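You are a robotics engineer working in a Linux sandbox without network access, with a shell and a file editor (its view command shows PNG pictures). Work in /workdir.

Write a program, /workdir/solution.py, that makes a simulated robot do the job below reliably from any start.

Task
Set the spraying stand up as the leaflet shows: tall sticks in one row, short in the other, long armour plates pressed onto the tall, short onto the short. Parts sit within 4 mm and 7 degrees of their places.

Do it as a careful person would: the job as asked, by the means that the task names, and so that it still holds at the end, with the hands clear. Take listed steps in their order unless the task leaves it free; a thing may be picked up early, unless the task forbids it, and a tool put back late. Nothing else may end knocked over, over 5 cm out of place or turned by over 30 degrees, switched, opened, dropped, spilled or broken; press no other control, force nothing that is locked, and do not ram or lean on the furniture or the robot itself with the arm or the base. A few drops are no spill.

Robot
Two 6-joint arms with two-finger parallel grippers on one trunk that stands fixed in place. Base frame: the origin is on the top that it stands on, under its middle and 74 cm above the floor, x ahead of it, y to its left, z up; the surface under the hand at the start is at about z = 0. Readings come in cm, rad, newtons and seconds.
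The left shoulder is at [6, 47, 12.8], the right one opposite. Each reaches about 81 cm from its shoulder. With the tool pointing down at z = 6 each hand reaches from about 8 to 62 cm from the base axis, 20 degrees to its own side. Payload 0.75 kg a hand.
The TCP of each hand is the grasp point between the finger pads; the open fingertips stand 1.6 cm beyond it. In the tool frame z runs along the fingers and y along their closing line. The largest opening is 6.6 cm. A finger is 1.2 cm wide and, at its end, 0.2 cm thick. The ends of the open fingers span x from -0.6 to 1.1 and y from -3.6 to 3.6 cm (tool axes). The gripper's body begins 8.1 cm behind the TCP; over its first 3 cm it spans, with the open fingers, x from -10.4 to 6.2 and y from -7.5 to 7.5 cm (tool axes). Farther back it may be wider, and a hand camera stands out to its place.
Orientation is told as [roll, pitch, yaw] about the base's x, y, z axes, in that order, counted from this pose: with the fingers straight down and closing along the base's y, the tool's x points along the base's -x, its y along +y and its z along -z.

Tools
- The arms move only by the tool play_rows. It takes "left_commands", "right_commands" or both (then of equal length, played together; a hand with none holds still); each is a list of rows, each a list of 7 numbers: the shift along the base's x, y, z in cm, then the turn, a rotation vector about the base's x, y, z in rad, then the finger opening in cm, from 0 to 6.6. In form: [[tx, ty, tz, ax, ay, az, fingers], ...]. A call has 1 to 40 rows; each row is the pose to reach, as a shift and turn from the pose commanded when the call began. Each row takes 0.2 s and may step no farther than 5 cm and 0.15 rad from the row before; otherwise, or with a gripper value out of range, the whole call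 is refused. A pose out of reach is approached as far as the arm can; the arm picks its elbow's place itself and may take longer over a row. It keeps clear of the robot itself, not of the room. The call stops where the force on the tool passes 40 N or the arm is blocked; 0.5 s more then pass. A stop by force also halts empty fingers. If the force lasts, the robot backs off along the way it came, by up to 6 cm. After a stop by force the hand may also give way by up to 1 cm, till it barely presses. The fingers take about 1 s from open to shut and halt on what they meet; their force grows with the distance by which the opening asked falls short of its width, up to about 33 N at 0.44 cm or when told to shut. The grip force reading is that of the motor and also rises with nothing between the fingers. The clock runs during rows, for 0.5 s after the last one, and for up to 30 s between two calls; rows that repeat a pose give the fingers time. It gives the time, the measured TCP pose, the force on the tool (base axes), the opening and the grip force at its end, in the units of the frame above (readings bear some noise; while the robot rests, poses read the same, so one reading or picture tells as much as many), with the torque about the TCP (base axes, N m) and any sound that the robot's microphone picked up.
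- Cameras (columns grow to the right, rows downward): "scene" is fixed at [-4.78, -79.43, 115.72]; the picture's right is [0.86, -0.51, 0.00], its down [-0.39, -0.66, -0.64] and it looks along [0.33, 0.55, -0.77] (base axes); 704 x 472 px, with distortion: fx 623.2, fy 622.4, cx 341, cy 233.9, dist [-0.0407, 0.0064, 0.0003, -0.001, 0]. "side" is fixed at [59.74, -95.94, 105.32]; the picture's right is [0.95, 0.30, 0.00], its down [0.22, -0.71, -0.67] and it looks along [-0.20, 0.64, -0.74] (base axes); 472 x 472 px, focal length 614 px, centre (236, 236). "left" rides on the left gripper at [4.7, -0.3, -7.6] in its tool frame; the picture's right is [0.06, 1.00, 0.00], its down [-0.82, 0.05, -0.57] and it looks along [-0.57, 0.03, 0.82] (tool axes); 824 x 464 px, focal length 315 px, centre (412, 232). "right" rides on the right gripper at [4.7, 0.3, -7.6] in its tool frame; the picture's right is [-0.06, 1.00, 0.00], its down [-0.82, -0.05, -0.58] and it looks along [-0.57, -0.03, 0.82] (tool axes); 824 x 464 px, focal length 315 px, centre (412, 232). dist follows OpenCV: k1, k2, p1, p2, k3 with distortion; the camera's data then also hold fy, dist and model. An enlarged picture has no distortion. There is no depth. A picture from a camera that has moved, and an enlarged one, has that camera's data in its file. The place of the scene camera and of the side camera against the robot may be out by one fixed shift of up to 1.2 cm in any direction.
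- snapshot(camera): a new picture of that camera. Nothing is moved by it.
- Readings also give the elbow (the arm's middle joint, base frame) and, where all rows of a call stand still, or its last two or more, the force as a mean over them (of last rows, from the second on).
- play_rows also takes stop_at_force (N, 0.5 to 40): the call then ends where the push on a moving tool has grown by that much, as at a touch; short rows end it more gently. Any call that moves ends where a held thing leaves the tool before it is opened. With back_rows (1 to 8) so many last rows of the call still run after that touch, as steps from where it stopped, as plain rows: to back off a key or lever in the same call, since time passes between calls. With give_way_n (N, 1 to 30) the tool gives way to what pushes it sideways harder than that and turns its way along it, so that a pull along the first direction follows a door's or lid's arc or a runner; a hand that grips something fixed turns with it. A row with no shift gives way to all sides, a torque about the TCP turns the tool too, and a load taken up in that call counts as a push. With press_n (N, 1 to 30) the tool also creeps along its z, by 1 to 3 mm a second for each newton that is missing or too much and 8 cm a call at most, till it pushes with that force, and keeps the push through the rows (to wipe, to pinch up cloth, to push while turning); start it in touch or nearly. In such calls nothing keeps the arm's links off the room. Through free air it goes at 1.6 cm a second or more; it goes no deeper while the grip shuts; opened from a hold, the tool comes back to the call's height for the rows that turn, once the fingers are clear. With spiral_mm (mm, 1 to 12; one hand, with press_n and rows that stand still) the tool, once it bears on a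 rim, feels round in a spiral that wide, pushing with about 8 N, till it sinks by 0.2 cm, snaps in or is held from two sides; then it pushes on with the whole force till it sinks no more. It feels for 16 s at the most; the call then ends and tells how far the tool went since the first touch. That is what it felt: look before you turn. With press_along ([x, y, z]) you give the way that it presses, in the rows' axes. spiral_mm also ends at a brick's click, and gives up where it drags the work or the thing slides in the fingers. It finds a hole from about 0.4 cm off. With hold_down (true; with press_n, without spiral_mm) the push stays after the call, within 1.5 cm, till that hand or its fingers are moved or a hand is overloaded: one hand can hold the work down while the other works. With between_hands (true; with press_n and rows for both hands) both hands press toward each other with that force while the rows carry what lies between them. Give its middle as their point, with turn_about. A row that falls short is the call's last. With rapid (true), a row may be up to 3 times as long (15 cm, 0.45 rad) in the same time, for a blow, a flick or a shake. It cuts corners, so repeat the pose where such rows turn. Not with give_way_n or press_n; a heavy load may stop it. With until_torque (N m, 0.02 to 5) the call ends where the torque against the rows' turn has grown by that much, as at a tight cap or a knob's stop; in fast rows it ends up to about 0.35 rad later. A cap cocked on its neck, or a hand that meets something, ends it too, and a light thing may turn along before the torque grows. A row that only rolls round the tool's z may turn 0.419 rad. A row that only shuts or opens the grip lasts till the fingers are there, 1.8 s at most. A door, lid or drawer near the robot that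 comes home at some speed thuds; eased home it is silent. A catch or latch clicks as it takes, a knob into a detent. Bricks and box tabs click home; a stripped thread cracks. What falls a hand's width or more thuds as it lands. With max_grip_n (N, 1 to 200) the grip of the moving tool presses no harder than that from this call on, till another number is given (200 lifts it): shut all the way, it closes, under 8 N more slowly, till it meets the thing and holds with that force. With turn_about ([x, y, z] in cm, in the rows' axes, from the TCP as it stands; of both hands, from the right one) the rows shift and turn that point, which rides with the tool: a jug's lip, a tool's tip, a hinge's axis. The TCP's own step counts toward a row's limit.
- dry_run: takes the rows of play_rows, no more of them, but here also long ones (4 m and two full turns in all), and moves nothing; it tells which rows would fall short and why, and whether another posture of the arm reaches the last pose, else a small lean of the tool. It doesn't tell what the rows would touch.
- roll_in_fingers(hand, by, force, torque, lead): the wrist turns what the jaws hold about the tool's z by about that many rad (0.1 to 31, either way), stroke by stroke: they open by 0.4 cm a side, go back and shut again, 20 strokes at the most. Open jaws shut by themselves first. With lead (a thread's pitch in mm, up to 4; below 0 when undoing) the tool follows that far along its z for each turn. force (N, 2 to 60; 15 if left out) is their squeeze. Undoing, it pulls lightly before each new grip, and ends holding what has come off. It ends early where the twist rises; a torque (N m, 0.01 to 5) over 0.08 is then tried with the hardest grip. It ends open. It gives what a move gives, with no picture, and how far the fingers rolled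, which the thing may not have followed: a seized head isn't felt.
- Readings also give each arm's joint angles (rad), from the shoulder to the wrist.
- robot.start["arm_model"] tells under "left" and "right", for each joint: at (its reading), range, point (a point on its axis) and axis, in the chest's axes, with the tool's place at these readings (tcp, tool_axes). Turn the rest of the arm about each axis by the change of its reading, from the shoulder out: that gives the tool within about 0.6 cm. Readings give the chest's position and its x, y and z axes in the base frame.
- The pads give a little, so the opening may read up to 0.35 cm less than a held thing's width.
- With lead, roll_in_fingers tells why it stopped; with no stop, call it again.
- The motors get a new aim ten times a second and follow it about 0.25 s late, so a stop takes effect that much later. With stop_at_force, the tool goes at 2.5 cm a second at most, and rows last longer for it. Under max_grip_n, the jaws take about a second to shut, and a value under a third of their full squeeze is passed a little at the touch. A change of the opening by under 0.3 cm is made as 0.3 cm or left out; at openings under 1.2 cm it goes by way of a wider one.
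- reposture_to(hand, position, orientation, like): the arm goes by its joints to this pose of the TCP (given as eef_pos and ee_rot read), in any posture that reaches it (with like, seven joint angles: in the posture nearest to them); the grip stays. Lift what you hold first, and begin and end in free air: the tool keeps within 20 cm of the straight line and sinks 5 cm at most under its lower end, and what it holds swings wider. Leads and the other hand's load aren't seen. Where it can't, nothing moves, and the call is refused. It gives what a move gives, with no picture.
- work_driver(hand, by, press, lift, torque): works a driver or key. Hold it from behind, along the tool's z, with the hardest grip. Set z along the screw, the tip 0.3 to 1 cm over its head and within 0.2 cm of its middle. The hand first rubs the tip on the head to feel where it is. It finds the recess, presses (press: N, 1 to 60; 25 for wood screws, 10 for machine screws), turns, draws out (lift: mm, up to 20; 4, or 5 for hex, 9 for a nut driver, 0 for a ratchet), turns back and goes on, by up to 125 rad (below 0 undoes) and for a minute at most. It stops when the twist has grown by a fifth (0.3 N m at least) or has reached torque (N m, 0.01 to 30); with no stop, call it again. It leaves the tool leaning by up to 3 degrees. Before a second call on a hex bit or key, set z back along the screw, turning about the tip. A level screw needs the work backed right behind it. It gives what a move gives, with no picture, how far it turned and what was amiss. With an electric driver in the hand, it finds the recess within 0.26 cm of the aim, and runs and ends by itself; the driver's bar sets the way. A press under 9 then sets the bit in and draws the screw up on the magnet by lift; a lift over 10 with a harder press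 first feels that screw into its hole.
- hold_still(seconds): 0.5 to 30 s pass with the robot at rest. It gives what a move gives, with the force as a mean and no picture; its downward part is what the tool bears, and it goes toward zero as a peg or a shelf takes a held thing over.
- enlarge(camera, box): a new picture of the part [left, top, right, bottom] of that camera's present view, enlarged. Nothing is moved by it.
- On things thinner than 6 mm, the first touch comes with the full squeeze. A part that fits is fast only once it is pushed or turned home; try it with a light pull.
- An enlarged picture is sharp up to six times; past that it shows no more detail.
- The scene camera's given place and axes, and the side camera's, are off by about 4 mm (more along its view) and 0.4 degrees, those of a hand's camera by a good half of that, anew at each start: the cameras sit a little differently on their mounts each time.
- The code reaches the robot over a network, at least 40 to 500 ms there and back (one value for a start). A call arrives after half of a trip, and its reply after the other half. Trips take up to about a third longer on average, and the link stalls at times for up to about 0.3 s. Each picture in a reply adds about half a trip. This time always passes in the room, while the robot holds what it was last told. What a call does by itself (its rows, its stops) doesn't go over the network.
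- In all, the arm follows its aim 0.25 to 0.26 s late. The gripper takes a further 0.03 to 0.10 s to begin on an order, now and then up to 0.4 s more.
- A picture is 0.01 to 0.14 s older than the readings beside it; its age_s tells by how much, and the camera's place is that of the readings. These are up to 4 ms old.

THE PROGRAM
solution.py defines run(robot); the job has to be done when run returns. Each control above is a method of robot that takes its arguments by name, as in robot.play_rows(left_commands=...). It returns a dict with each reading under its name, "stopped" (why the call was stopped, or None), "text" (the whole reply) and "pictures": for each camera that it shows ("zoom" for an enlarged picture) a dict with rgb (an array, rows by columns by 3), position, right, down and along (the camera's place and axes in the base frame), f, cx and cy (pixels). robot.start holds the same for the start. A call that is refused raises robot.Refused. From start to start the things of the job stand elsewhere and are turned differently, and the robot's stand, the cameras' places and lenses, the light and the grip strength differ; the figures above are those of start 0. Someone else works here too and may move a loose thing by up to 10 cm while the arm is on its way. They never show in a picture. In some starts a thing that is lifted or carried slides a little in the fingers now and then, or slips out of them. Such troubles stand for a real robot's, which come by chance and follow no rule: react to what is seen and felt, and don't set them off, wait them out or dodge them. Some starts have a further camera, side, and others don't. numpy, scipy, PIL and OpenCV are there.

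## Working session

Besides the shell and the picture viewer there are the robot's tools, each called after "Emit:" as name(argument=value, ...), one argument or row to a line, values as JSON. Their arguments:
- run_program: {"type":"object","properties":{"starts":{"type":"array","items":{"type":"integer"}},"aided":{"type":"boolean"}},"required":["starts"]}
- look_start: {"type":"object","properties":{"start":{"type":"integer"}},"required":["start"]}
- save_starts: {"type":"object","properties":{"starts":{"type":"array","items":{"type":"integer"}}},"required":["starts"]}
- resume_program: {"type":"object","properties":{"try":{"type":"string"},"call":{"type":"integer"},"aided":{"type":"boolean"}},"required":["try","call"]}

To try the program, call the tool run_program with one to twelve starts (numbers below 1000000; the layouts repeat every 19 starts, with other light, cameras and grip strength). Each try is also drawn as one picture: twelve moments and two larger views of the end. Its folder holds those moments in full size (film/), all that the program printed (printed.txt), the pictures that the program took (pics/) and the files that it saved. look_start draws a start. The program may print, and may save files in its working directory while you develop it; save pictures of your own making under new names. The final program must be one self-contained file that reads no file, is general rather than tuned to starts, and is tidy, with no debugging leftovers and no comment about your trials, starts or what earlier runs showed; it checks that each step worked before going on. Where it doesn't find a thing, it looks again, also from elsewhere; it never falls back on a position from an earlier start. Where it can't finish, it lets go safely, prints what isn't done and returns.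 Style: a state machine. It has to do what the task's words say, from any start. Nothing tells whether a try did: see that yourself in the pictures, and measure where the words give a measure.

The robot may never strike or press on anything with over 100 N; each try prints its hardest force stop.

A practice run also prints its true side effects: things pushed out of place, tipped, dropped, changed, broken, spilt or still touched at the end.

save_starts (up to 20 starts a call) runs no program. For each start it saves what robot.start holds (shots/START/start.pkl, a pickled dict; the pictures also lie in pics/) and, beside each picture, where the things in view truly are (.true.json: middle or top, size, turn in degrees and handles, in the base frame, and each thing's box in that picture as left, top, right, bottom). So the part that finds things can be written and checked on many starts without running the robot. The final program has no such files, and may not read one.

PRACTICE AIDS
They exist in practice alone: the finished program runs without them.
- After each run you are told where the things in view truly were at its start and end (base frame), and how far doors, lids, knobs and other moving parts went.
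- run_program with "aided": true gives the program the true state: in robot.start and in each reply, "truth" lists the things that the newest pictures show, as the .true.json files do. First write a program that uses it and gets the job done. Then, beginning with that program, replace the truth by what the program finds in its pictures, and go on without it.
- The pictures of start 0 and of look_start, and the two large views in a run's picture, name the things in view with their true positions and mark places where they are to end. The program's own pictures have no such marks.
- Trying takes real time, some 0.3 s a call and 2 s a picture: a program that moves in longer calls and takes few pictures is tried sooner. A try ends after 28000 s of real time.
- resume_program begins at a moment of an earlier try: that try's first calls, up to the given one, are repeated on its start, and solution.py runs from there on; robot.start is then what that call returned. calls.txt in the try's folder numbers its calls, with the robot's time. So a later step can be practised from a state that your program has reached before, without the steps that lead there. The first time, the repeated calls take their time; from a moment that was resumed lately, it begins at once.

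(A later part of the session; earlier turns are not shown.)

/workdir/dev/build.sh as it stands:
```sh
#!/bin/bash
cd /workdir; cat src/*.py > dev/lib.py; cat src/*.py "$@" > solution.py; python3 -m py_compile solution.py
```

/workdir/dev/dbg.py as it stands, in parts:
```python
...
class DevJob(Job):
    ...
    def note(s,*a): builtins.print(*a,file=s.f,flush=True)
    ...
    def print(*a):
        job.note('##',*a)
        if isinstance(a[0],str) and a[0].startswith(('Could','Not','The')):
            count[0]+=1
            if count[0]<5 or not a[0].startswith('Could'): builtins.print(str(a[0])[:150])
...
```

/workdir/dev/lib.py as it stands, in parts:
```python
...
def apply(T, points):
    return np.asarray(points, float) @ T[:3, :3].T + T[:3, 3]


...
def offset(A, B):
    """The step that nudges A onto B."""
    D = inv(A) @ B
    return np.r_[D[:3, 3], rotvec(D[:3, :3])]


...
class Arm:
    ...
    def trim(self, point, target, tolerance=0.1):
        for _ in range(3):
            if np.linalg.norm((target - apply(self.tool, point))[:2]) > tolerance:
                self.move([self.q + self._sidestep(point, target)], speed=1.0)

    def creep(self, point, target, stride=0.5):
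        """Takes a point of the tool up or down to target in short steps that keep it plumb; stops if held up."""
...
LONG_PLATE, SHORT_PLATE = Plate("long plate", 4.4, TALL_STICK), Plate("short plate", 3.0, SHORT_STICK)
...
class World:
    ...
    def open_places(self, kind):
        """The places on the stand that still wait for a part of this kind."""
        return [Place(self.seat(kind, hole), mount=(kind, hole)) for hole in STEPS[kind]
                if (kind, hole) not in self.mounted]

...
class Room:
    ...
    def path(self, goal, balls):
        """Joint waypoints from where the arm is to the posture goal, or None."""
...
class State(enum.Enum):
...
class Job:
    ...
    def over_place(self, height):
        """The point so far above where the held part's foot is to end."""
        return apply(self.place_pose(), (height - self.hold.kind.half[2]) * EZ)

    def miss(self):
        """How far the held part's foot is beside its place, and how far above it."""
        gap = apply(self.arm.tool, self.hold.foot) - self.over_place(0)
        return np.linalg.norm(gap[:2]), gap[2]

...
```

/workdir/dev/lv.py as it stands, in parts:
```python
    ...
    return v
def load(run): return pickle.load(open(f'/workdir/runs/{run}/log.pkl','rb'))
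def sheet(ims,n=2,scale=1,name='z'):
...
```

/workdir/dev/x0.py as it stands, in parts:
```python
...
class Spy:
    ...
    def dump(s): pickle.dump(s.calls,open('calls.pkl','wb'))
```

```bash
cd /workdir/dev; cat > xj3.py <<'E'
import numpy as np,pickle,time
def run(robot):
    V=np.array([-0.215,-0.473,-1.693,-0.028,0.017,0.006]);cur=[np.zeros(6)];prev=[None];log=[];g=np.random.default_rng(1);t0=time.time()
    def state(r):
        T=r['truth'];st=[t for t in T if t['name'].startswith('tall')]
        p=max([t for t in T if 'plate' in t['name']],key=lambda t:t['centre'][2]);return st,p
    prev[0]=state(robot.start)[0]
    def go(*fr,side):
        P=[V*f+side for f in fr]
        r=robot.play_rows(right_commands=[list(p-cur[0])+[0.0] for p in P]);cur[0]=P[-1]
        st,p=state(r);J=max([abs((a['yaw']-b['yaw']+180)%360-180) for a,b in list(zip(st,prev[0]))[1:]] or [0]);prev[0]=st
        log.append((fr,side,J,p,st,{k:r[k] for k in r if k.startswith('right') or k in('heard','t')}))
        if J>3 or r.get('heard'): print(len(log),fr[-1],np.round(side,2),J,p['centre'],p['tilt'],st[0]['tilt'],r['right_force'],r.get('heard',''))
        return 'snap' in str(r.get('heard',''))
    for n in range(200):
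        side=np.r_[g.normal(0,0.15,2),0,g.normal(0,0.025,3)]
        if go(0,-0.55,-0.55,side=side) or go(0,0.7,0.7,side=side): break
    pickle.dump(log,open('log.pkl','wb'))
    print(n,time.time()-t0,[(t['centre'],t['tilt']) for t in prev[0]])
E
cp xj3.py ../solution.py
```

```text
(no output)
```

Emit:
resume_program(
  try="019_start42",
  call=278,
  aided=true,
)

```text
start 42: the program crashed; ended at 660 s after 111 calls; force stops 0; side effects: prep plate is still touched; picture: runs/022_start42/film.png
truly, at the start (base frame, cm): tall painting stick middle [44.0, 14.0, 6.1], turned -90.0 degrees; tall painting stick middle [44.0, 19.0, 6.1], turned -90.0 degrees; tall painting stick middle [44.0, 24.0, 6.1], turned -90.0 degrees; tall painting stick middle [44.0, 29.0, 6.1], turned -90.0 degrees; short painting stick middle [44.0, -24.0, 4.6], turned -90.0 degrees; short painting stick middle [44.0, -29.0, 4.6], turned -90.0 degrees; short painting stick middle [44.0, -34.0, 4.6], turned -90.0 degrees; short painting stick middle [44.0, -39.0, 4.6], turned -90.0 degrees; long bent armour plate middle [48.8, 10.3, 1.5], turned 17.0 degrees; long bent armour plate middle [48.5, 29.0, 1.5], turned -104.0 degrees; long bent armour plate middle [23.6, 12.1, 1.5], turned -68.0 degrees; long bent armour plate middle [25.0, 31.0, 1.5], turned -83.0 degrees; short bent armour plate middle [32.4, 0.0, 1.5], turned -25.0 degrees; short bent armour plate middle [48.1, -40.4, 1.5], turned -4.0 degrees; short bent armour plate middle [21.2, -11.2, 1.5], turned 87.0 degrees; short bent armour plate middle [20.7, -29.8, 1.5], turned -22.0 degrees
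truly, at the end (base frame, cm): tall painting stick middle [44.1, -13.1, 6.5], turned 157.0 degrees; tall painting stick middle [44.2, -7.7, 6.5], turned -165.0 degrees; tall painting stick middle [44.1, 3.1, 6.5], turned -4.0 degrees; tall painting stick middle [44.1, -2.2, 6.5], turned -119.0 degrees; short painting stick middle [44.0, -24.0, 4.6], turned -90.0 degrees; short painting stick middle [44.0, -29.0, 4.6], turned -90.0 degrees; short painting stick middle [44.0, -34.0, 4.6], turned -90.0 degrees; short painting stick middle [44.0, -39.0, 4.6], turned -90.0 degrees; long bent armour plate middle [48.8, 10.3, 1.5], turned 17.0 degrees; long bent armour plate middle [48.5, 29.0, 1.5], turned -104.0 degrees; long bent armour plate middle [44.0, -13.1, 11.3], turned -90.0 degrees; long bent armour plate middle [25.0, 31.0, 1.5], turned -83.0 degrees; short bent armour plate middle [32.4, 0.0, 1.5], turned -25.0 degrees; short bent armour plate middle [48.1, -40.4, 1.5], turned -4.0 degrees; short bent armour plate middle [21.2, -11.2, 1.5], turned 87.0 degrees; short bent armour plate middle [20.7, -29.8, 1.5], turned -22.0 degrees
Traceback (most recent call last):
  File "solution.py", line 17, in run
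    if go(0,-0.55,-0.55,side=side) or go(0,0.7,0.7,side=side): break
       ~~^^^^^^^^^^^^^^^^^^^^^^^^^
  File "solution.py", line 10, in go
    r=robot.play_rows(right_commands=[list(p-cur[0])+[0.0] for p in P]);cur[0]=P[-1]
Refused: row 1 steps farther than a row can; nothing moved
```

```bash
cd /workdir/dev; cat > g7.py <<'E'
from lv import *
for a in sys.argv[1:]:
    run,i=a.split(':');i=int(i);C=pickle.load(open(f'/workdir/runs/{run}/calls.pkl','rb'));print(a)
    for j in range(i-3,i+3):
        f,k,r=C[j]
        if f!='play_rows': continue
        h='left' if 'left_commands' in k else 'right';tcp=np.array(r[h+'_eef_pos']);T=r['truth']
        p=min([t for t in T if 'plate' in t['name']],key=lambda t:np.linalg.norm(t['centre']-tcp))
        s=min([t for t in T if 'stick' in t['name']],key=lambda t:np.linalg.norm((t['centre']-tcp)[:2]))
        print('  ',j,'*' if j==i else ' ',tcp,np.round(np.array(r[h+'_ee_rot'])*57.3),'F',r[h+'_force'],'op',r[h+'_opening'],'P',p['centre'],p['tilt'],p['yaw'],'S',s['centre'],s['tilt'],s['yaw'],r.get('heard',''))
E
python3 g7.py 016_start5:151 018_start21:191 018_start26:490 018_start29:434 018_start29:465 019_start39:119 019_start41:282 019_start44:519 019_start51:131 019_start48:397 | cut -c1-200
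```

```text
016_start5:151
   148   [39.13 -2.93 14.19] [ -1. -13.  90.] F [3.1, 3.2, 3.2] op 1.72 P [39.1, -2.7, 12.7] 1 -89.0 S [39.2, -2.7, 6.5] 0 -151.0 
   149   [39.12 -2.89 13.58] [ -1. -14.  90.] F [2.1, 2.0, 1.2] op 1.72 P [39.1, -2.6, 12.1] 1 -90.0 S [39.2, -2.7, 6.5] 0 -151.0 
   151 * [38.92 -3.2  12.75] [  0. -13.  90.] F [-4.8, -6.2, -2.6] op 1.72 P [38.9, -2.9, 11.3] 2 -90.0 S [39.1, -2.8, 6.5] 2 -150.0 
   152   [38.88 -3.18 12.72] [  0. -13.  90.] F [7.7, 9.0, 8.3] op 1.72 P [38.8, -2.9, 11.3] 2 -90.0 S [39.0, -2.8, 6.5] 2 -150.0 
   153   [38.87 -3.23 12.71] [  0. -13.  90.] F [6.0, 8.4, 12.9] op 1.72 P [38.8, -2.9, 11.3] 2 -90.0 S [39.0, -2.8, 6.5] 2 -150.0 
018_start21:191
   189   [43.95 -2.25 13.33] [ -4. -21.  95.] F [8.9, 9.3, 1.6] op 1.72 P [44.2, -2.3, 12.3] 0 90.0 S [44.2, -2.2, 6.5] 0 -120.0 
   190   [43.93 -2.31 12.68] [ -4. -21.  95.] F [9.9, 9.3, 1.3] op 1.72 P [44.2, -2.3, 11.7] 0 89.0 S [44.2, -2.2, 6.5] 0 -120.0 
   191 * [43.98 -2.42 12.2 ] [ -4. -21.  95.] F [9.1, 9.3, 0.9] op 1.72 P [44.2, -2.7, 11.4] 2 91.0 S [44.2, -2.4, 6.5] 3 -118.0 
   192   [43.92 -2.44 12.12] [ -4. -22.  95.] F [8.3, 9.7, 6.5] op 1.72 P [44.1, -2.7, 11.3] 2 91.0 S [44.1, -2.5, 6.5] 2 -119.0 
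   193   [43.85 -2.57 12.09] [ -4. -21.  95.] F [1.7, 2.7, 7.6] op 1.72 P [44.1, -2.8, 11.3] 2 91.0 S [44.1, -2.5, 6.5] 4 -120.0 
018_start26:490
   488   [38.53 -2.64 10.73] [  1. -10.  88.] F [4.1, 4.0, 1.8] op 1.71 P [38.7, -2.8, 9.2] 1 90.0 S [38.8, -2.7, 5.0] 0 -118.0 
   489   [38.53 -2.64 10.38] [  1. -10.  88.] F [3.4, 4.5, 2.1] op 1.71 P [38.7, -2.8, 8.9] 1 90.0 S [38.8, -2.7, 5.0] 0 -118.0 
   490 * [38.55 -2.74  9.93] [  0. -10.  88.] F [-0.5, 0.8, -0.3] op 1.71 P [38.7, -2.8, 8.4] 2 90.0 S [38.8, -2.7, 5.0] 0 -117.0 
   491   [38.54 -2.8   9.8 ] [  1. -10.  88.] F [1.2, 1.8, 2.8] op 1.71 P [38.7, -2.9, 8.3] 2 90.0 S [38.8, -2.8, 5.0] 1 -114.0 
   492   [38.52 -2.85  9.77] [  1. -10.  88.] F [-1.5, -4.2, 4.2] op 1.71 P [38.7, -2.9, 8.3] 2 90.0 S [38.7, -2.8, 5.0] 2 -114.0 
018_start29:434
   432   [38.84  8.59 10.47] [ -4.  -1. -89.] F [2.4, -1.8, 2.5] op 1.69 P [38.7, 8.1, 9.2] 1 -90.0 S [38.7, 8.0, 5.0] 0 -4.0 
   433   [38.83  8.6  10.12] [ -4.  -1. -89.] F [0.6, -0.2, 2.4] op 1.69 P [38.7, 8.1, 8.9] 1 -90.0 S [38.7, 8.0, 5.0] 0 -4.0 
   434 * [38.66  8.5   9.71] [ -4.  -1. -89.] F [0.1, -1.7, 2.7] op 1.69 P [38.5, 7.9, 8.5] 2 -90.0 S [38.7, 8.0, 5.0] 3 -24.0 
   435   [38.69  8.52  9.61] [ -4.  -1. -89.] F [0.7, -1.0, 3.2] op 1.69 P [38.5, 8.0, 8.4] 2 -90.0 S [38.7, 8.1, 5.0] 3 -24.0 
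   436   [38.87  8.69  9.53] [ -3.  -1. -89.] F [1.6, -0.5, 7.6] op 1.69 P [38.7, 8.1, 8.3] 2 -90.0 S [38.8, 8.1, 5.0] 1 -24.0 
018_start29:465
   462   [38.6   2.74 10.83] [  3. -17.  88.] F [5.1, 6.2, 2.9] op 1.73 P [38.8, 2.6, 9.3] 2 90.0 S [38.8, 2.7, 5.0] 0 168.0 
   463   [38.64  2.79 10.82] [  3. -17.  88.] F [-0.8, -1.2, 1.0] op 1.73 P [38.8, 2.7, 9.3] 1 90.0 S [38.8, 2.7, 5.0] 0 168.0 
   464   [38.75  2.89 10.43] [  2. -17.  88.] F [2.9, 3.6, 3.0] op 1.73 P [38.9, 2.8, 8.9] 1 90.0 S [38.8, 2.7, 5.0] 0 168.0 
   465 * [38.7   2.81  9.81] [  2. -17.  88.] F [-2.8, -3.4, 2.0] op 1.73 P [38.9, 2.7, 8.3] 1 90.0 S [38.8, 2.7, 5.0] 1 -170.0 
   466   [38.67  2.77  9.8 ] [  2. -17.  88.] F [-4.4, -5.7, 2.7] op 1.73 P [38.8, 2.7, 8.3] 1 90.0 S [38.8, 2.7, 5.0] 1 -170.0 
   467   [38.68  2.78  9.79] [  2. -17.  88.] F [2.6, 3.6, 10.6] op 1.73 P [38.8, 2.7, 8.3] 1 90.0 S [38.8, 2.7, 4.9] 1 -170.0 
019_start39:119
   116   [44.04 23.71 12.59] [ -2. -16. -29.] F [-1.2, 0.5, -3.7] op 1.04 P [36.6, 22.6, 1.5] 0 -140.0 S [44.2, 23.9, 9.5] 0 -90.0 
   118   [43.88  2.87 12.64] [ -1. -17. -45.] F [-4.9, 6.0, -0.5] op 1.04 P [39.4, 10.6, 1.5] 0 -24.0 S [44.2, 3.2, 9.5] 1 -105.0 
   119 * [43.86  2.85 12.49] [ -1. -17. -45.] F [-8.7, 9.4, -2.7] op 2.24 P [39.4, 10.6, 1.5] 0 -24.0 S [43.3, 4.8, 8.0] 19 65.0 
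   120   [43.91  2.88 12.47] [ -1. -17. -45.] F [-7.7, 9.1, -2.6] op 0.0 P [39.2, 10.5, 1.5] 0 -27.0 S [44.2, -2.6, 6.5] 3 -69.0 
019_start41:282
   279   [43.96 -2.8  13.39] [  0. -22.  87.] F [11.6, 10.7, 0.6] op 1.7 P [44.1, -2.6, 12.5] 0 90.0 S [44.2, -2.6, 6.5] 0 73.0 
   281   [44.   -2.78 13.17] [  0. -22.  87.] F [11.2, 9.2, 2.1] op 1.7 P [44.2, -2.6, 12.3] 0 90.0 S [44.2, -2.6, 6.5] 0 73.0 
   282 * [44.   -2.99 12.41] [  0. -22.  87.] F [10.8, 10.2, 1.2] op 1.73 P [44.2, -2.8, 11.6] 1 90.0 S [44.2, -2.7, 6.5] 0 100.0 
   283   [43.77 -3.13 12.08] [  0. -21.  87.] F [7.8, 8.3, 10.7] op 1.7 P [44.0, -3.0, 11.2] 1 90.0 S [44.1, -2.8, 6.5] 3 108.0 
   284   [43.78 -3.09 12.07] [  0. -21.  87.] F [-3.1, -2.5, 10.1] op 1.7 P [44.0, -2.9, 11.2] 1 90.0 S [44.1, -2.8, 6.5] 2 108.0 
019_start44:519
   516   [33.76  2.7  10.69] [-1. -6. 89.] F [-0.8, -3.6, 0.5] op 1.72 P [33.7, 2.6, 9.6] 1 -89.0 S [33.7, 2.6, 5.0] 0 -118.0 
   517   [33.89  2.85 10.29] [-1. -7. 89.] F [-1.2, -2.2, -0.6] op 1.72 P [33.8, 2.7, 9.2] 1 -89.0 S [33.7, 2.6, 5.0] 0 -118.0 
   518   [33.87  2.79  9.97] [-1. -6. 89.] F [3.5, 7.4, 2.4] op 1.72 P [33.8, 2.7, 8.9] 1 -89.0 S [33.7, 2.6, 5.0] 0 -118.0 
   519 * [33.84  2.66  9.25] [-1. -6. 89.] F [0.1, 0.1, 11.5] op 1.72 P [33.8, 2.8, 8.3] 4 -90.0 S [33.7, 2.7, 5.0] 3 -127.0 
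   520   [33.91  2.73  9.25] [-1. -6. 88.] F [-2.0, -6.2, 15.0] op 1.72 P [33.8, 2.9, 8.2] 4 -90.0 S [33.7, 2.7, 5.0] 3 -128.0 
   521   [33.91  2.76  9.15] [-1. -6. 89.] F [3.6, 5.9, 22.6] op 1.72 P [33.9, 2.9, 8.2] 4 -90.0 S [33.8, 2.7, 5.0] 4 -128.0 snap
019_start51:131
   128   [39.12 18.6  12.5 ] [ -2. -16. -31.] F [0.6, 0.5, -4.5] op 1.06 P [27.9, 10.2, 1.5] 0 -90.0 S [39.2, 18.8, 9.4] 0 -90.0 
   130   [38.67  7.79 12.81] [ -2. -17. -46.] F [-5.5, 6.6, -2.0] op 1.06 P [27.9, 10.2, 1.5] 0 -90.0 S [38.8, 8.1, 9.6] 1 -105.0 
   131 * [38.73  7.82 12.8 ] [ -2. -16. -46.] F [-5.9, 7.2, -1.9] op 2.26 P [27.9, 10.2, 1.5] 0 -90.0 S [39.0, 8.3, 6.6] 2 -82.0 
   132   [38.72  7.79 12.8 ] [ -2. -16. -46.] F [-3.0, 3.3, 0.4] op 0.46 P [27.9, 10.2, 1.5] 0 -90.0 S [39.0, 8.1, 6.5] 2 -55.0 thud
019_start48:397
   394   [38.05 -2.51  7.1 ] [  1. -15.  14.] F [5.2, 7.9, 10.0] op 1.04 P [44.2, -2.7, 11.2] 0 74.0 S [38.5, -2.7, 5.4] 5 -118.0 
   395   [38.1  -2.49  6.9 ] [  1. -15.  14.] F [4.3, 6.7, 10.0] op 1.04 P [44.2, -2.7, 11.2] 0 74.0 S [38.6, -2.7, 5.2] 4 -119.0 
   396   [38.12 -2.49  6.82] [  1. -15.  14.] F [-0.2, -0.4, 9.9] op 1.04 P [44.2, -2.7, 11.2] 0 74.0 S [38.6, -2.7, 5.1] 4 -119.0 
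   397 * [38.18 -2.8   5.94] [  1. -15.  14.] F [-0.3, -1.4, 1.7] op 2.73 P [44.2, -2.7, 11.2] 0 76.0 S [38.8, -2.7, 5.0] 1 128.0 
   398   [36.96 -3.06  9.77] [  0. -14.  14.] F [-0.1, -1.2, -5.4] op 2.73 P [44.2, -2.7, 11.2] 0 69.0 S [38.8, -2.7, 5.0] 0 136.0 
```

```bash
cd /workdir/dev; cat > xj4.py <<'E'
import numpy as np,pickle,time
def run(robot):
    cur=[np.zeros(6)];prev=[None];log=[];g=np.random.default_rng(1);t0=time.time()
    def state(r):
        T=r['truth'];st=[t for t in T if t['name'].startswith('tall')]
        p=max([t for t in T if 'plate' in t['name']],key=lambda t:t['centre'][2]);return st,p
    prev[0]=state(robot.start)[0];hole=np.array(prev[0][0]['centre'][:2])
    def go(P,tag):
        d=P-cur[0];r=robot.play_rows(right_commands=[list(d*f)+[0.0] for f in (0.25,0.75,1,1)]);cur[0]=P
        st,p=state(r);J=max([abs((a['yaw']-b['yaw']+180)%360-180) for a,b in list(zip(st,prev[0]))[1:]] or [0]);prev[0]=st
        log.append((tag,P,J,p,st,{k:r[k] for k in r if k.startswith('right') or k in('heard','t')}))
        if J>3 or r.get('heard'): print(len(log),tag,J,log[-2][3]['centre'],p['centre'],p['tilt'],st[0]['tilt'],r['right_force'],r.get('heard',''))
        if 'snap' in str(r.get('heard','')): raise StopIteration
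        return np.array(p['centre'])
    try:
      for n in range(150):
        P=cur[0].copy();P[2]=1.9;P[3:]=g.normal(0,0.012,3);p=go(P,'up')
        aim=hole+g.uniform(-0.2,0.2,2)
        P=P.copy();P[:2]+=0.8*(aim-p[:2]);P[2]=0.55;p=go(P,'near')
        if np.linalg.norm(p[:2]-hole)>0.3: continue
        P=P.copy();P[2]=-0.9;go(P,'down')
    except StopIteration: pass
    finally: pickle.dump(log,open('log.pkl','wb'))
    print(n,sum(l[0]=='down' for l in log),time.time()-t0,[(t['centre'],t['tilt']) for t in prev[0]])
E
cp xj4.py ../solution.py
```

```text
(no output)
```

Emit:
resume_program(
  try="019_start42",
  call=278,
  aided=true,
)

```text
start 42: the program ran to its end; ended at 1105 s after 416 calls; force stops 0; side effects: prep plate is still touched; picture: runs/023_start42/film.png
truly, at the start (base frame, cm): tall painting stick middle [44.0, 14.0, 6.1], turned -90.0 degrees; tall painting stick middle [44.0, 19.0, 6.1], turned -90.0 degrees; tall painting stick middle [44.0, 24.0, 6.1], turned -90.0 degrees; tall painting stick middle [44.0, 29.0, 6.1], turned -90.0 degrees; short painting stick middle [44.0, -24.0, 4.6], turned -90.0 degrees; short painting stick middle [44.0, -29.0, 4.6], turned -90.0 degrees; short painting stick middle [44.0, -34.0, 4.6], turned -90.0 degrees; short painting stick middle [44.0, -39.0, 4.6], turned -90.0 degrees; long bent armour plate middle [48.8, 10.3, 1.5], turned 17.0 degrees; long bent armour plate middle [48.5, 29.0, 1.5], turned -104.0 degrees; long bent armour plate middle [23.6, 12.1, 1.5], turned -68.0 degrees; long bent armour plate middle [25.0, 31.0, 1.5], turned -83.0 degrees; short bent armour plate middle [32.4, 0.0, 1.5], turned -25.0 degrees; short bent armour plate middle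 [48.1, -40.4, 1.5], turned -4.0 degrees; short bent armour plate middle [21.2, -11.2, 1.5], turned 87.0 degrees; short bent armour plate middle [20.7, -29.8, 1.5], turned -22.0 degrees
truly, at the end (base frame, cm): tall painting stick middle [44.4, -12.9, 6.5], turned -173.0 degrees; tall painting stick middle [44.3, -7.6, 6.5], turned -164.0 degrees; tall painting stick middle [44.2, 3.2, 6.5], turned -3.0 degrees; tall painting stick middle [44.2, -2.2, 6.5], turned -119.0 degrees; short painting stick middle [44.0, -23.9, 4.6], turned -90.0 degrees; short painting stick middle [44.0, -28.9, 4.6], turned -90.0 degrees; short painting stick middle [44.0, -33.9, 4.6], turned -90.0 degrees; short painting stick middle [44.0, -38.9, 4.6], turned -90.0 degrees; long bent armour plate middle [48.8, 10.4, 1.5], turned 17.0 degrees; long bent armour plate middle [48.5, 29.1, 1.5], turned -104.0 degrees; long bent armour plate middle [44.4, -12.8, 11.4], turned -89.0 degrees; long bent armour plate middle [25.0, 31.0, 1.5], turned -83.0 degrees; short bent armour plate middle [32.4, 0.0, 1.5], turned -25.0 degrees; short bent armour plate middle [48.1, -40.3, 1.5], turned -4.0 degrees; short bent armour plate middle [21.2, -11.2, 1.5], turned 87.0 degrees; short bent armour plate middle [20.7, -29.8, 1.5], turned -22.0 degrees
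149 116 1394.336548089981 [([44.4, -12.9, 6.5], 1), ([44.3, -7.6, 6.5], 0), ([44.2, 3.2, 6.5], 0), ([44.2, -2.2, 6.5], 0)]
```

```bash
cd /workdir/dev; cat > g8.py <<'E'
from lv import *
import re,glob,os
for a in sys.argv[1:]:
    run,i=a.split(':');i=int(i);C=pickle.load(open(f'/workdir/runs/{run}/calls.pkl','rb'))
    A=[c for c in C[:i] if c[2].get('truth')][-1][2]['truth'];B=C[i+1][2]['truth'];out=[]
    for t in A:
        u=min([u for u in B if u['name']==t['name']],key=lambda u:np.linalg.norm(np.subtract(u['centre'],t['centre'])))
        d=np.subtract(u['centre'],t['centre']);dy=(u['yaw']-t['yaw']+180)%360-180
        if np.abs(d).max()>0 or dy: out.append(f"{t['name'][0]}{t['name'].split()[-1][0]}{t['centre'][:2]} d{d.round(1).tolist()} y{dy:.0f}")
    print(a,len(A),'; '.join(out))
rows=[]
for d in sorted(glob.glob('/workdir/runs/01[689]_start*')):
    if not os.path.exists(d+'/log.pkl'): continue
    L=pickle.load(open(d+'/log.pkl','rb'))
    for k in range(1,len(L)-1):
        a,b=L[k],L[k+1]
        if a['hold'] and b['hold'] and L[k-1]['hold'] and a['state'] in('ALIGN','CARRY'):
            o=offset(a['hold'][1],b['hold'][1]);rows.append((np.linalg.norm(o[:3]),np.degrees(np.linalg.norm(o[3:5])),d[-11:],k,a['state'],a['hold'][0]))
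print(len(rows),np.percentile([r[0] for r in rows],[50,90,99]))
for r in sorted(rows,reverse=True)[:14]: print(f'{r[0]:.2f} {r[1]:.1f}',*r[2:])
E
python3 g8.py 016_start5:151 018_start21:191 018_start26:490 018_start29:434 018_start29:465 019_start41:282 019_start42:278 019_start44:519 | cut -c1-520
```

```text
016_start5:151 16 ts[39.2, -8.1] d[-0.1, -0.1, 0.0] y74; ts[39.2, 8.1] d[0.1, -0.1, 0.0] y-20; ts[39.2, -2.7] d[-0.2, -0.1, 0.0] y1; ts[39.2, 2.7] d[0.0, -0.1, 0.0] y-8; lp[39.1, -2.6] d[-0.3, -0.3, -0.8] y0
018_start21:191 16 ts[44.2, -13.0] d[-0.5, 0.2, 3.6] y-145; ts[44.2, -7.6] d[-0.1, -0.1, 0.0] y67; ts[44.2, 3.1] d[-0.1, 0.0, 0.0] y17; ts[44.2, -2.2] d[-0.1, -0.3, 0.0] y1; lp[44.2, 3.1] d[-0.1, 0.1, 0.0] y17; lp[44.2, -2.3] d[-0.1, -0.4, -0.4] y2
018_start26:490 16 ts[44.2, -8.1] d[-0.1, 0.0, 0.0] y6; ts[44.1, 8.1] d[0.0, -0.1, 0.0] y-19; ts[44.1, 2.7] d[0.0, -0.1, 0.0] y9; ts[44.2, -2.7] d[-0.1, 0.0, 0.0] y-7; ss[38.7, 8.0] d[0.0, 0.0, 0.0] y-100; ss[38.8, -8.2] d[0.0, 0.0, 0.0] y9; ss[38.8, -2.7] d[0.0, -0.1, 0.0] y4; ss[38.7, 2.7] d[0.1, -0.1, 0.0] y-1; lp[44.1, 2.7] d[0.0, -0.1, 0.0] y9; lp[44.2, -2.7] d[-0.1, 0.0, 0.0] y-8; lp[44.1, 8.1] d[0.0, -0.1, 0.0] y-19; lp[44.2, -8.1] d[-0.1, 0.0, 0.0] y6; sp[38.7, -2.8] d[0.0, -0.1, -0.6] y0; sp[42.8, -40.8] d
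018_start29:434 16 ts[44.2, -8.1] d[-0.1, 0.0, 0.0] y-1; ts[44.1, 8.1] d[0.1, 0.0, 0.0] y-1; ts[44.1, 2.7] d[0.1, 0.0, 0.0] y-1; ts[44.1, -2.8] d[0.1, 0.1, 0.0] y0; ss[38.7, 8.0] d[0.0, 0.1, 0.0] y-20; ss[38.8, -8.2] d[-0.1, 0.1, 0.0] y9; ss[38.7, -2.8] d[0.1, 0.1, 0.0] y-6; ss[38.7, 2.6] d[0.1, 0.1, 0.0] y-74; lp[44.2, -8.1] d[-0.1, 0.0, 0.0] y-1; lp[44.1, 8.1] d[0.1, 0.0, 0.0] y0; lp[44.1, 2.7] d[0.1, 0.0, 0.0] y-1; lp[44.1, -2.8] d[0.1, 0.1, 0.0] y0; sp[38.7, 8.1] d[-0.2, -0.1, -0.5] y0
018_start29:465 16 ts[44.1, -8.1] d[0.1, 0.0, 0.0] y21; ts[44.2, 8.1] d[0.0, 0.0, 0.0] y-1; ts[44.2, 2.7] d[0.0, 0.0, 0.0] y-2; ts[44.2, -2.7] d[0.0, 0.0, 0.0] y-1; ss[38.8, 8.1] d[0.0, 0.0, 0.0] y3; ss[38.7, -8.1] d[0.1, 0.0, 0.0] y14; ss[38.7, -2.7] d[0.1, 0.0, 0.0] y-18; ss[38.8, 2.7] d[0.0, 0.0, 0.0] y22; lp[44.1, -8.1] d[0.1, 0.0, 0.0] y20; lp[44.2, 8.1] d[0.0, 0.0, 0.0] y-1; lp[44.2, 2.7] d[0.0, 0.0, 0.0] y-1; lp[44.2, -2.7] d[0.0, 0.0, 0.0] y-1; sp[38.8, 8.1] d[0.0, 0.0, 0.0] y3; sp[38.9, 2.8] d[-0.1, -0.1, 
019_start41:282 16 ts[44.2, -8.0] d[-0.1, 5.2, 0.0] y40; ts[44.2, -2.6] d[-0.1, -0.2, 0.0] y35; ts[44.1, 2.8] d[0.2, 0.0, 0.0] y-25; ts[44.1, 8.2] d[0.1, 0.0, 0.0] y46; lp[44.1, 2.8] d[0.2, 0.0, 0.0] y-25; lp[29.1, 5.6] d[-0.1, 0.0, 0.0] y0; lp[44.2, -2.6] d[-0.2, -0.4, -1.1] y0; sp[29.9, -9.8] d[-0.1, 0.0, 0.0] y0
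019_start42:278 16 ts[44.2, -13.1] d[0.0, 0.0, -0.1] y10; ts[44.2, -7.7] d[0.0, 0.1, 0.0] y14; ts[44.1, 3.2] d[8.6, 0.5, -5.3] y-17; ts[44.1, -2.2] d[0.1, -5.4, 0.0] y-31; lp[44.1, -13.1] d[0.1, -0.1, -0.6] y-1
019_start44:519 16 ts[39.1, 8.1] d[-0.1, -0.1, 0.0] y5; ts[39.3, -8.0] d[-0.2, -0.2, 0.0] y4; ts[39.1, 2.8] d[-0.1, -0.2, 0.0] y2; ts[39.2, -2.7] d[-0.1, -0.1, 0.0] y1; ss[33.6, 8.1] d[0.1, -0.1, 0.0] y2; ss[33.9, -8.2] d[-0.2, 0.0, 0.0] y-105; ss[33.8, -2.8] d[-0.1, -5.4, 0.0] y-44; ss[33.7, 2.6] d[0.0, 0.1, 0.0] y-10; lp[39.3, -8.0] d[-0.2, -0.2, 0.0] y4; lp[39.1, 2.8] d[-0.1, -0.2, 0.0] y2; lp[39.2, -2.7] d[-0.1, -0.1, 0.0] y2; lp[39.1, 8.1] d[-0.1, -0.1, 0.0] y5; sp[33.6, 8.1] d[0.1, -0.1, 0.0] y2; sp[26.3, -34
1060 [0.02 0.08 0.18]
3.11 1.3 019_start46 15 ALIGN tall stick
2.47 1.2 019_start48 15 ALIGN tall stick
0.32 7.5 018_start25 40 CARRY tall stick
0.26 6.1 018_start25 35 CARRY tall stick
0.24 6.9 019_start38 50 ALIGN tall stick
0.23 5.4 /016_start9 43 CARRY tall stick
0.22 1.0 018_start25 44 CARRY tall stick
0.20 0.7 019_start51 36 ALIGN tall stick
0.18 2.2 018_start36 45 ALIGN long plate
0.18 0.8 018_start27 145 ALIGN short plate
0.18 0.1 018_start22 37 ALIGN tall stick
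0.18 4.4 018_start25 32 ALIGN tall stick
0.18 4.2 018_start25 33 ALIGN tall stick
0.17 2.2 018_start25 91 ALIGN long plate
```

```bash
cd /workdir/dev; python3 - <<'E'
import pickle,numpy as np,collections
L=pickle.load(open('../runs/023_start42/log.pkl','rb'))
for tag in('up','near','down'):
    print(tag,sorted(collections.Counter(round(l[3]['centre'][2]-11.2,1) for l in L if l[0]==tag).items()))
D=[l for l in L if l[0]=='down']
print(collections.Counter(l[4][0]['tilt'] for l in D),collections.Counter(l[3]['tilt'] for l in D))
print(np.percentile([l[5]['right_force'][2] for l in D],[5,50,95]))
print([int(l[4][0]['yaw']) for l in D][::6])
print(collections.Counter(l[2] for l in L))
E
cat ../runs/023_start42/printed.txt | tail -3; ls ../runs/023_start42
```

```text
up [(0.6, 1), (0.7, 21), (0.8, 5), (0.9, 13), (1.0, 7), (1.1, 15), (1.2, 18), (1.3, 13), (1.4, 10), (1.5, 7), (1.6, 6), (1.7, 12), (1.8, 8), (1.9, 2), (2.0, 6), (2.1, 5), (2.2, 1)]
near [(0.1, 11), (0.2, 6), (0.3, 11), (0.4, 6), (0.5, 14), (0.6, 11), (0.7, 15), (0.8, 10), (0.9, 14), (1.0, 10), (1.1, 14), (1.2, 22), (1.3, 6)]
down [(0.1, 111), (0.2, 5)]
Counter({2: 62, 1: 44, 3: 9, 0: 1}) Counter({1: 64, 2: 42, 3: 6, 0: 3, 4: 1})
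[ 6.65   9.55  11.325]
[164, 165, 173, 175, 176, 175, 169, 168, 165, 168, 170, 164, 160, 164, 174, 179, 179, 171, -179, -172]
Counter({0.0: 416})
149 116 1394.336548089981 [([44.4, -12.9, 6.5], 1), ([44.3, -7.6, 6.5], 0), ([44.2, 3.2, 6.5], 0), ([44.2, -2.2, 6.5], 0)]
calls.txt
film
film.png
log.pkl
printed.txt
solution.py
```

```bash
cd /workdir/dev; cat stop.py; cat > xj5.py <<'E'
class JoltJob(DevJob):
    def sticks(s):
        S=s.world.calibration.stand;T=s.robot.last.get('truth') or []
        return [t for t in T if 'stick' in t['name'] and abs(apply(inv(S),t['centre'])[1])<10 and abs(apply(inv(S),t['centre'])[0])<4 and np.linalg.norm((t['centre']-s.over_place(0))[:2])>2]
    def press(s):
        hold,arm=s.hold,s.arm;snaps=arm.snaps;out=''
        for n in range(11):
            if n:
                arm.creep(hold.foot,s.over_place(1.5),stride=0.7)
                if n%2: s.robot.hold_still(seconds=20)
                arm.trim(hold.foot,s.over_place(0))
            A=s.sticks()
            arm.creep(hold.foot,s.over_place(0.0))
            B=s.sticks();J=0
            for t in A:
                u=min(B or [t],key=lambda u:np.linalg.norm(np.subtract(u['centre'],t['centre'])));J=max(J,abs((u['yaw']-t['yaw']+180)%360-180))
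            out+='.' if J==0 else f'[{J:.0f}]';s.note('## CYCLE',n,J,len(s.robot.calls),s.miss())
            if arm.snaps>snaps: break
        s.result=getattr(s,'result','')+' '+arm.name[0]+out
        if arm.snaps>snaps:
            hold.part.home=True;return State.RELEASE
        return super().press()
    def finish(s):
        builtins.print(getattr(s,'result',''));return State.FINISH
    def STOP(s,_): return not s.world.open_places(LONG_PLATE) or s.troubles>3
DevJob=JoltJob
E
./build.sh dev/dbg.py dev/xj5.py
```

```text
Job.MAX_TROUBLES=12
```

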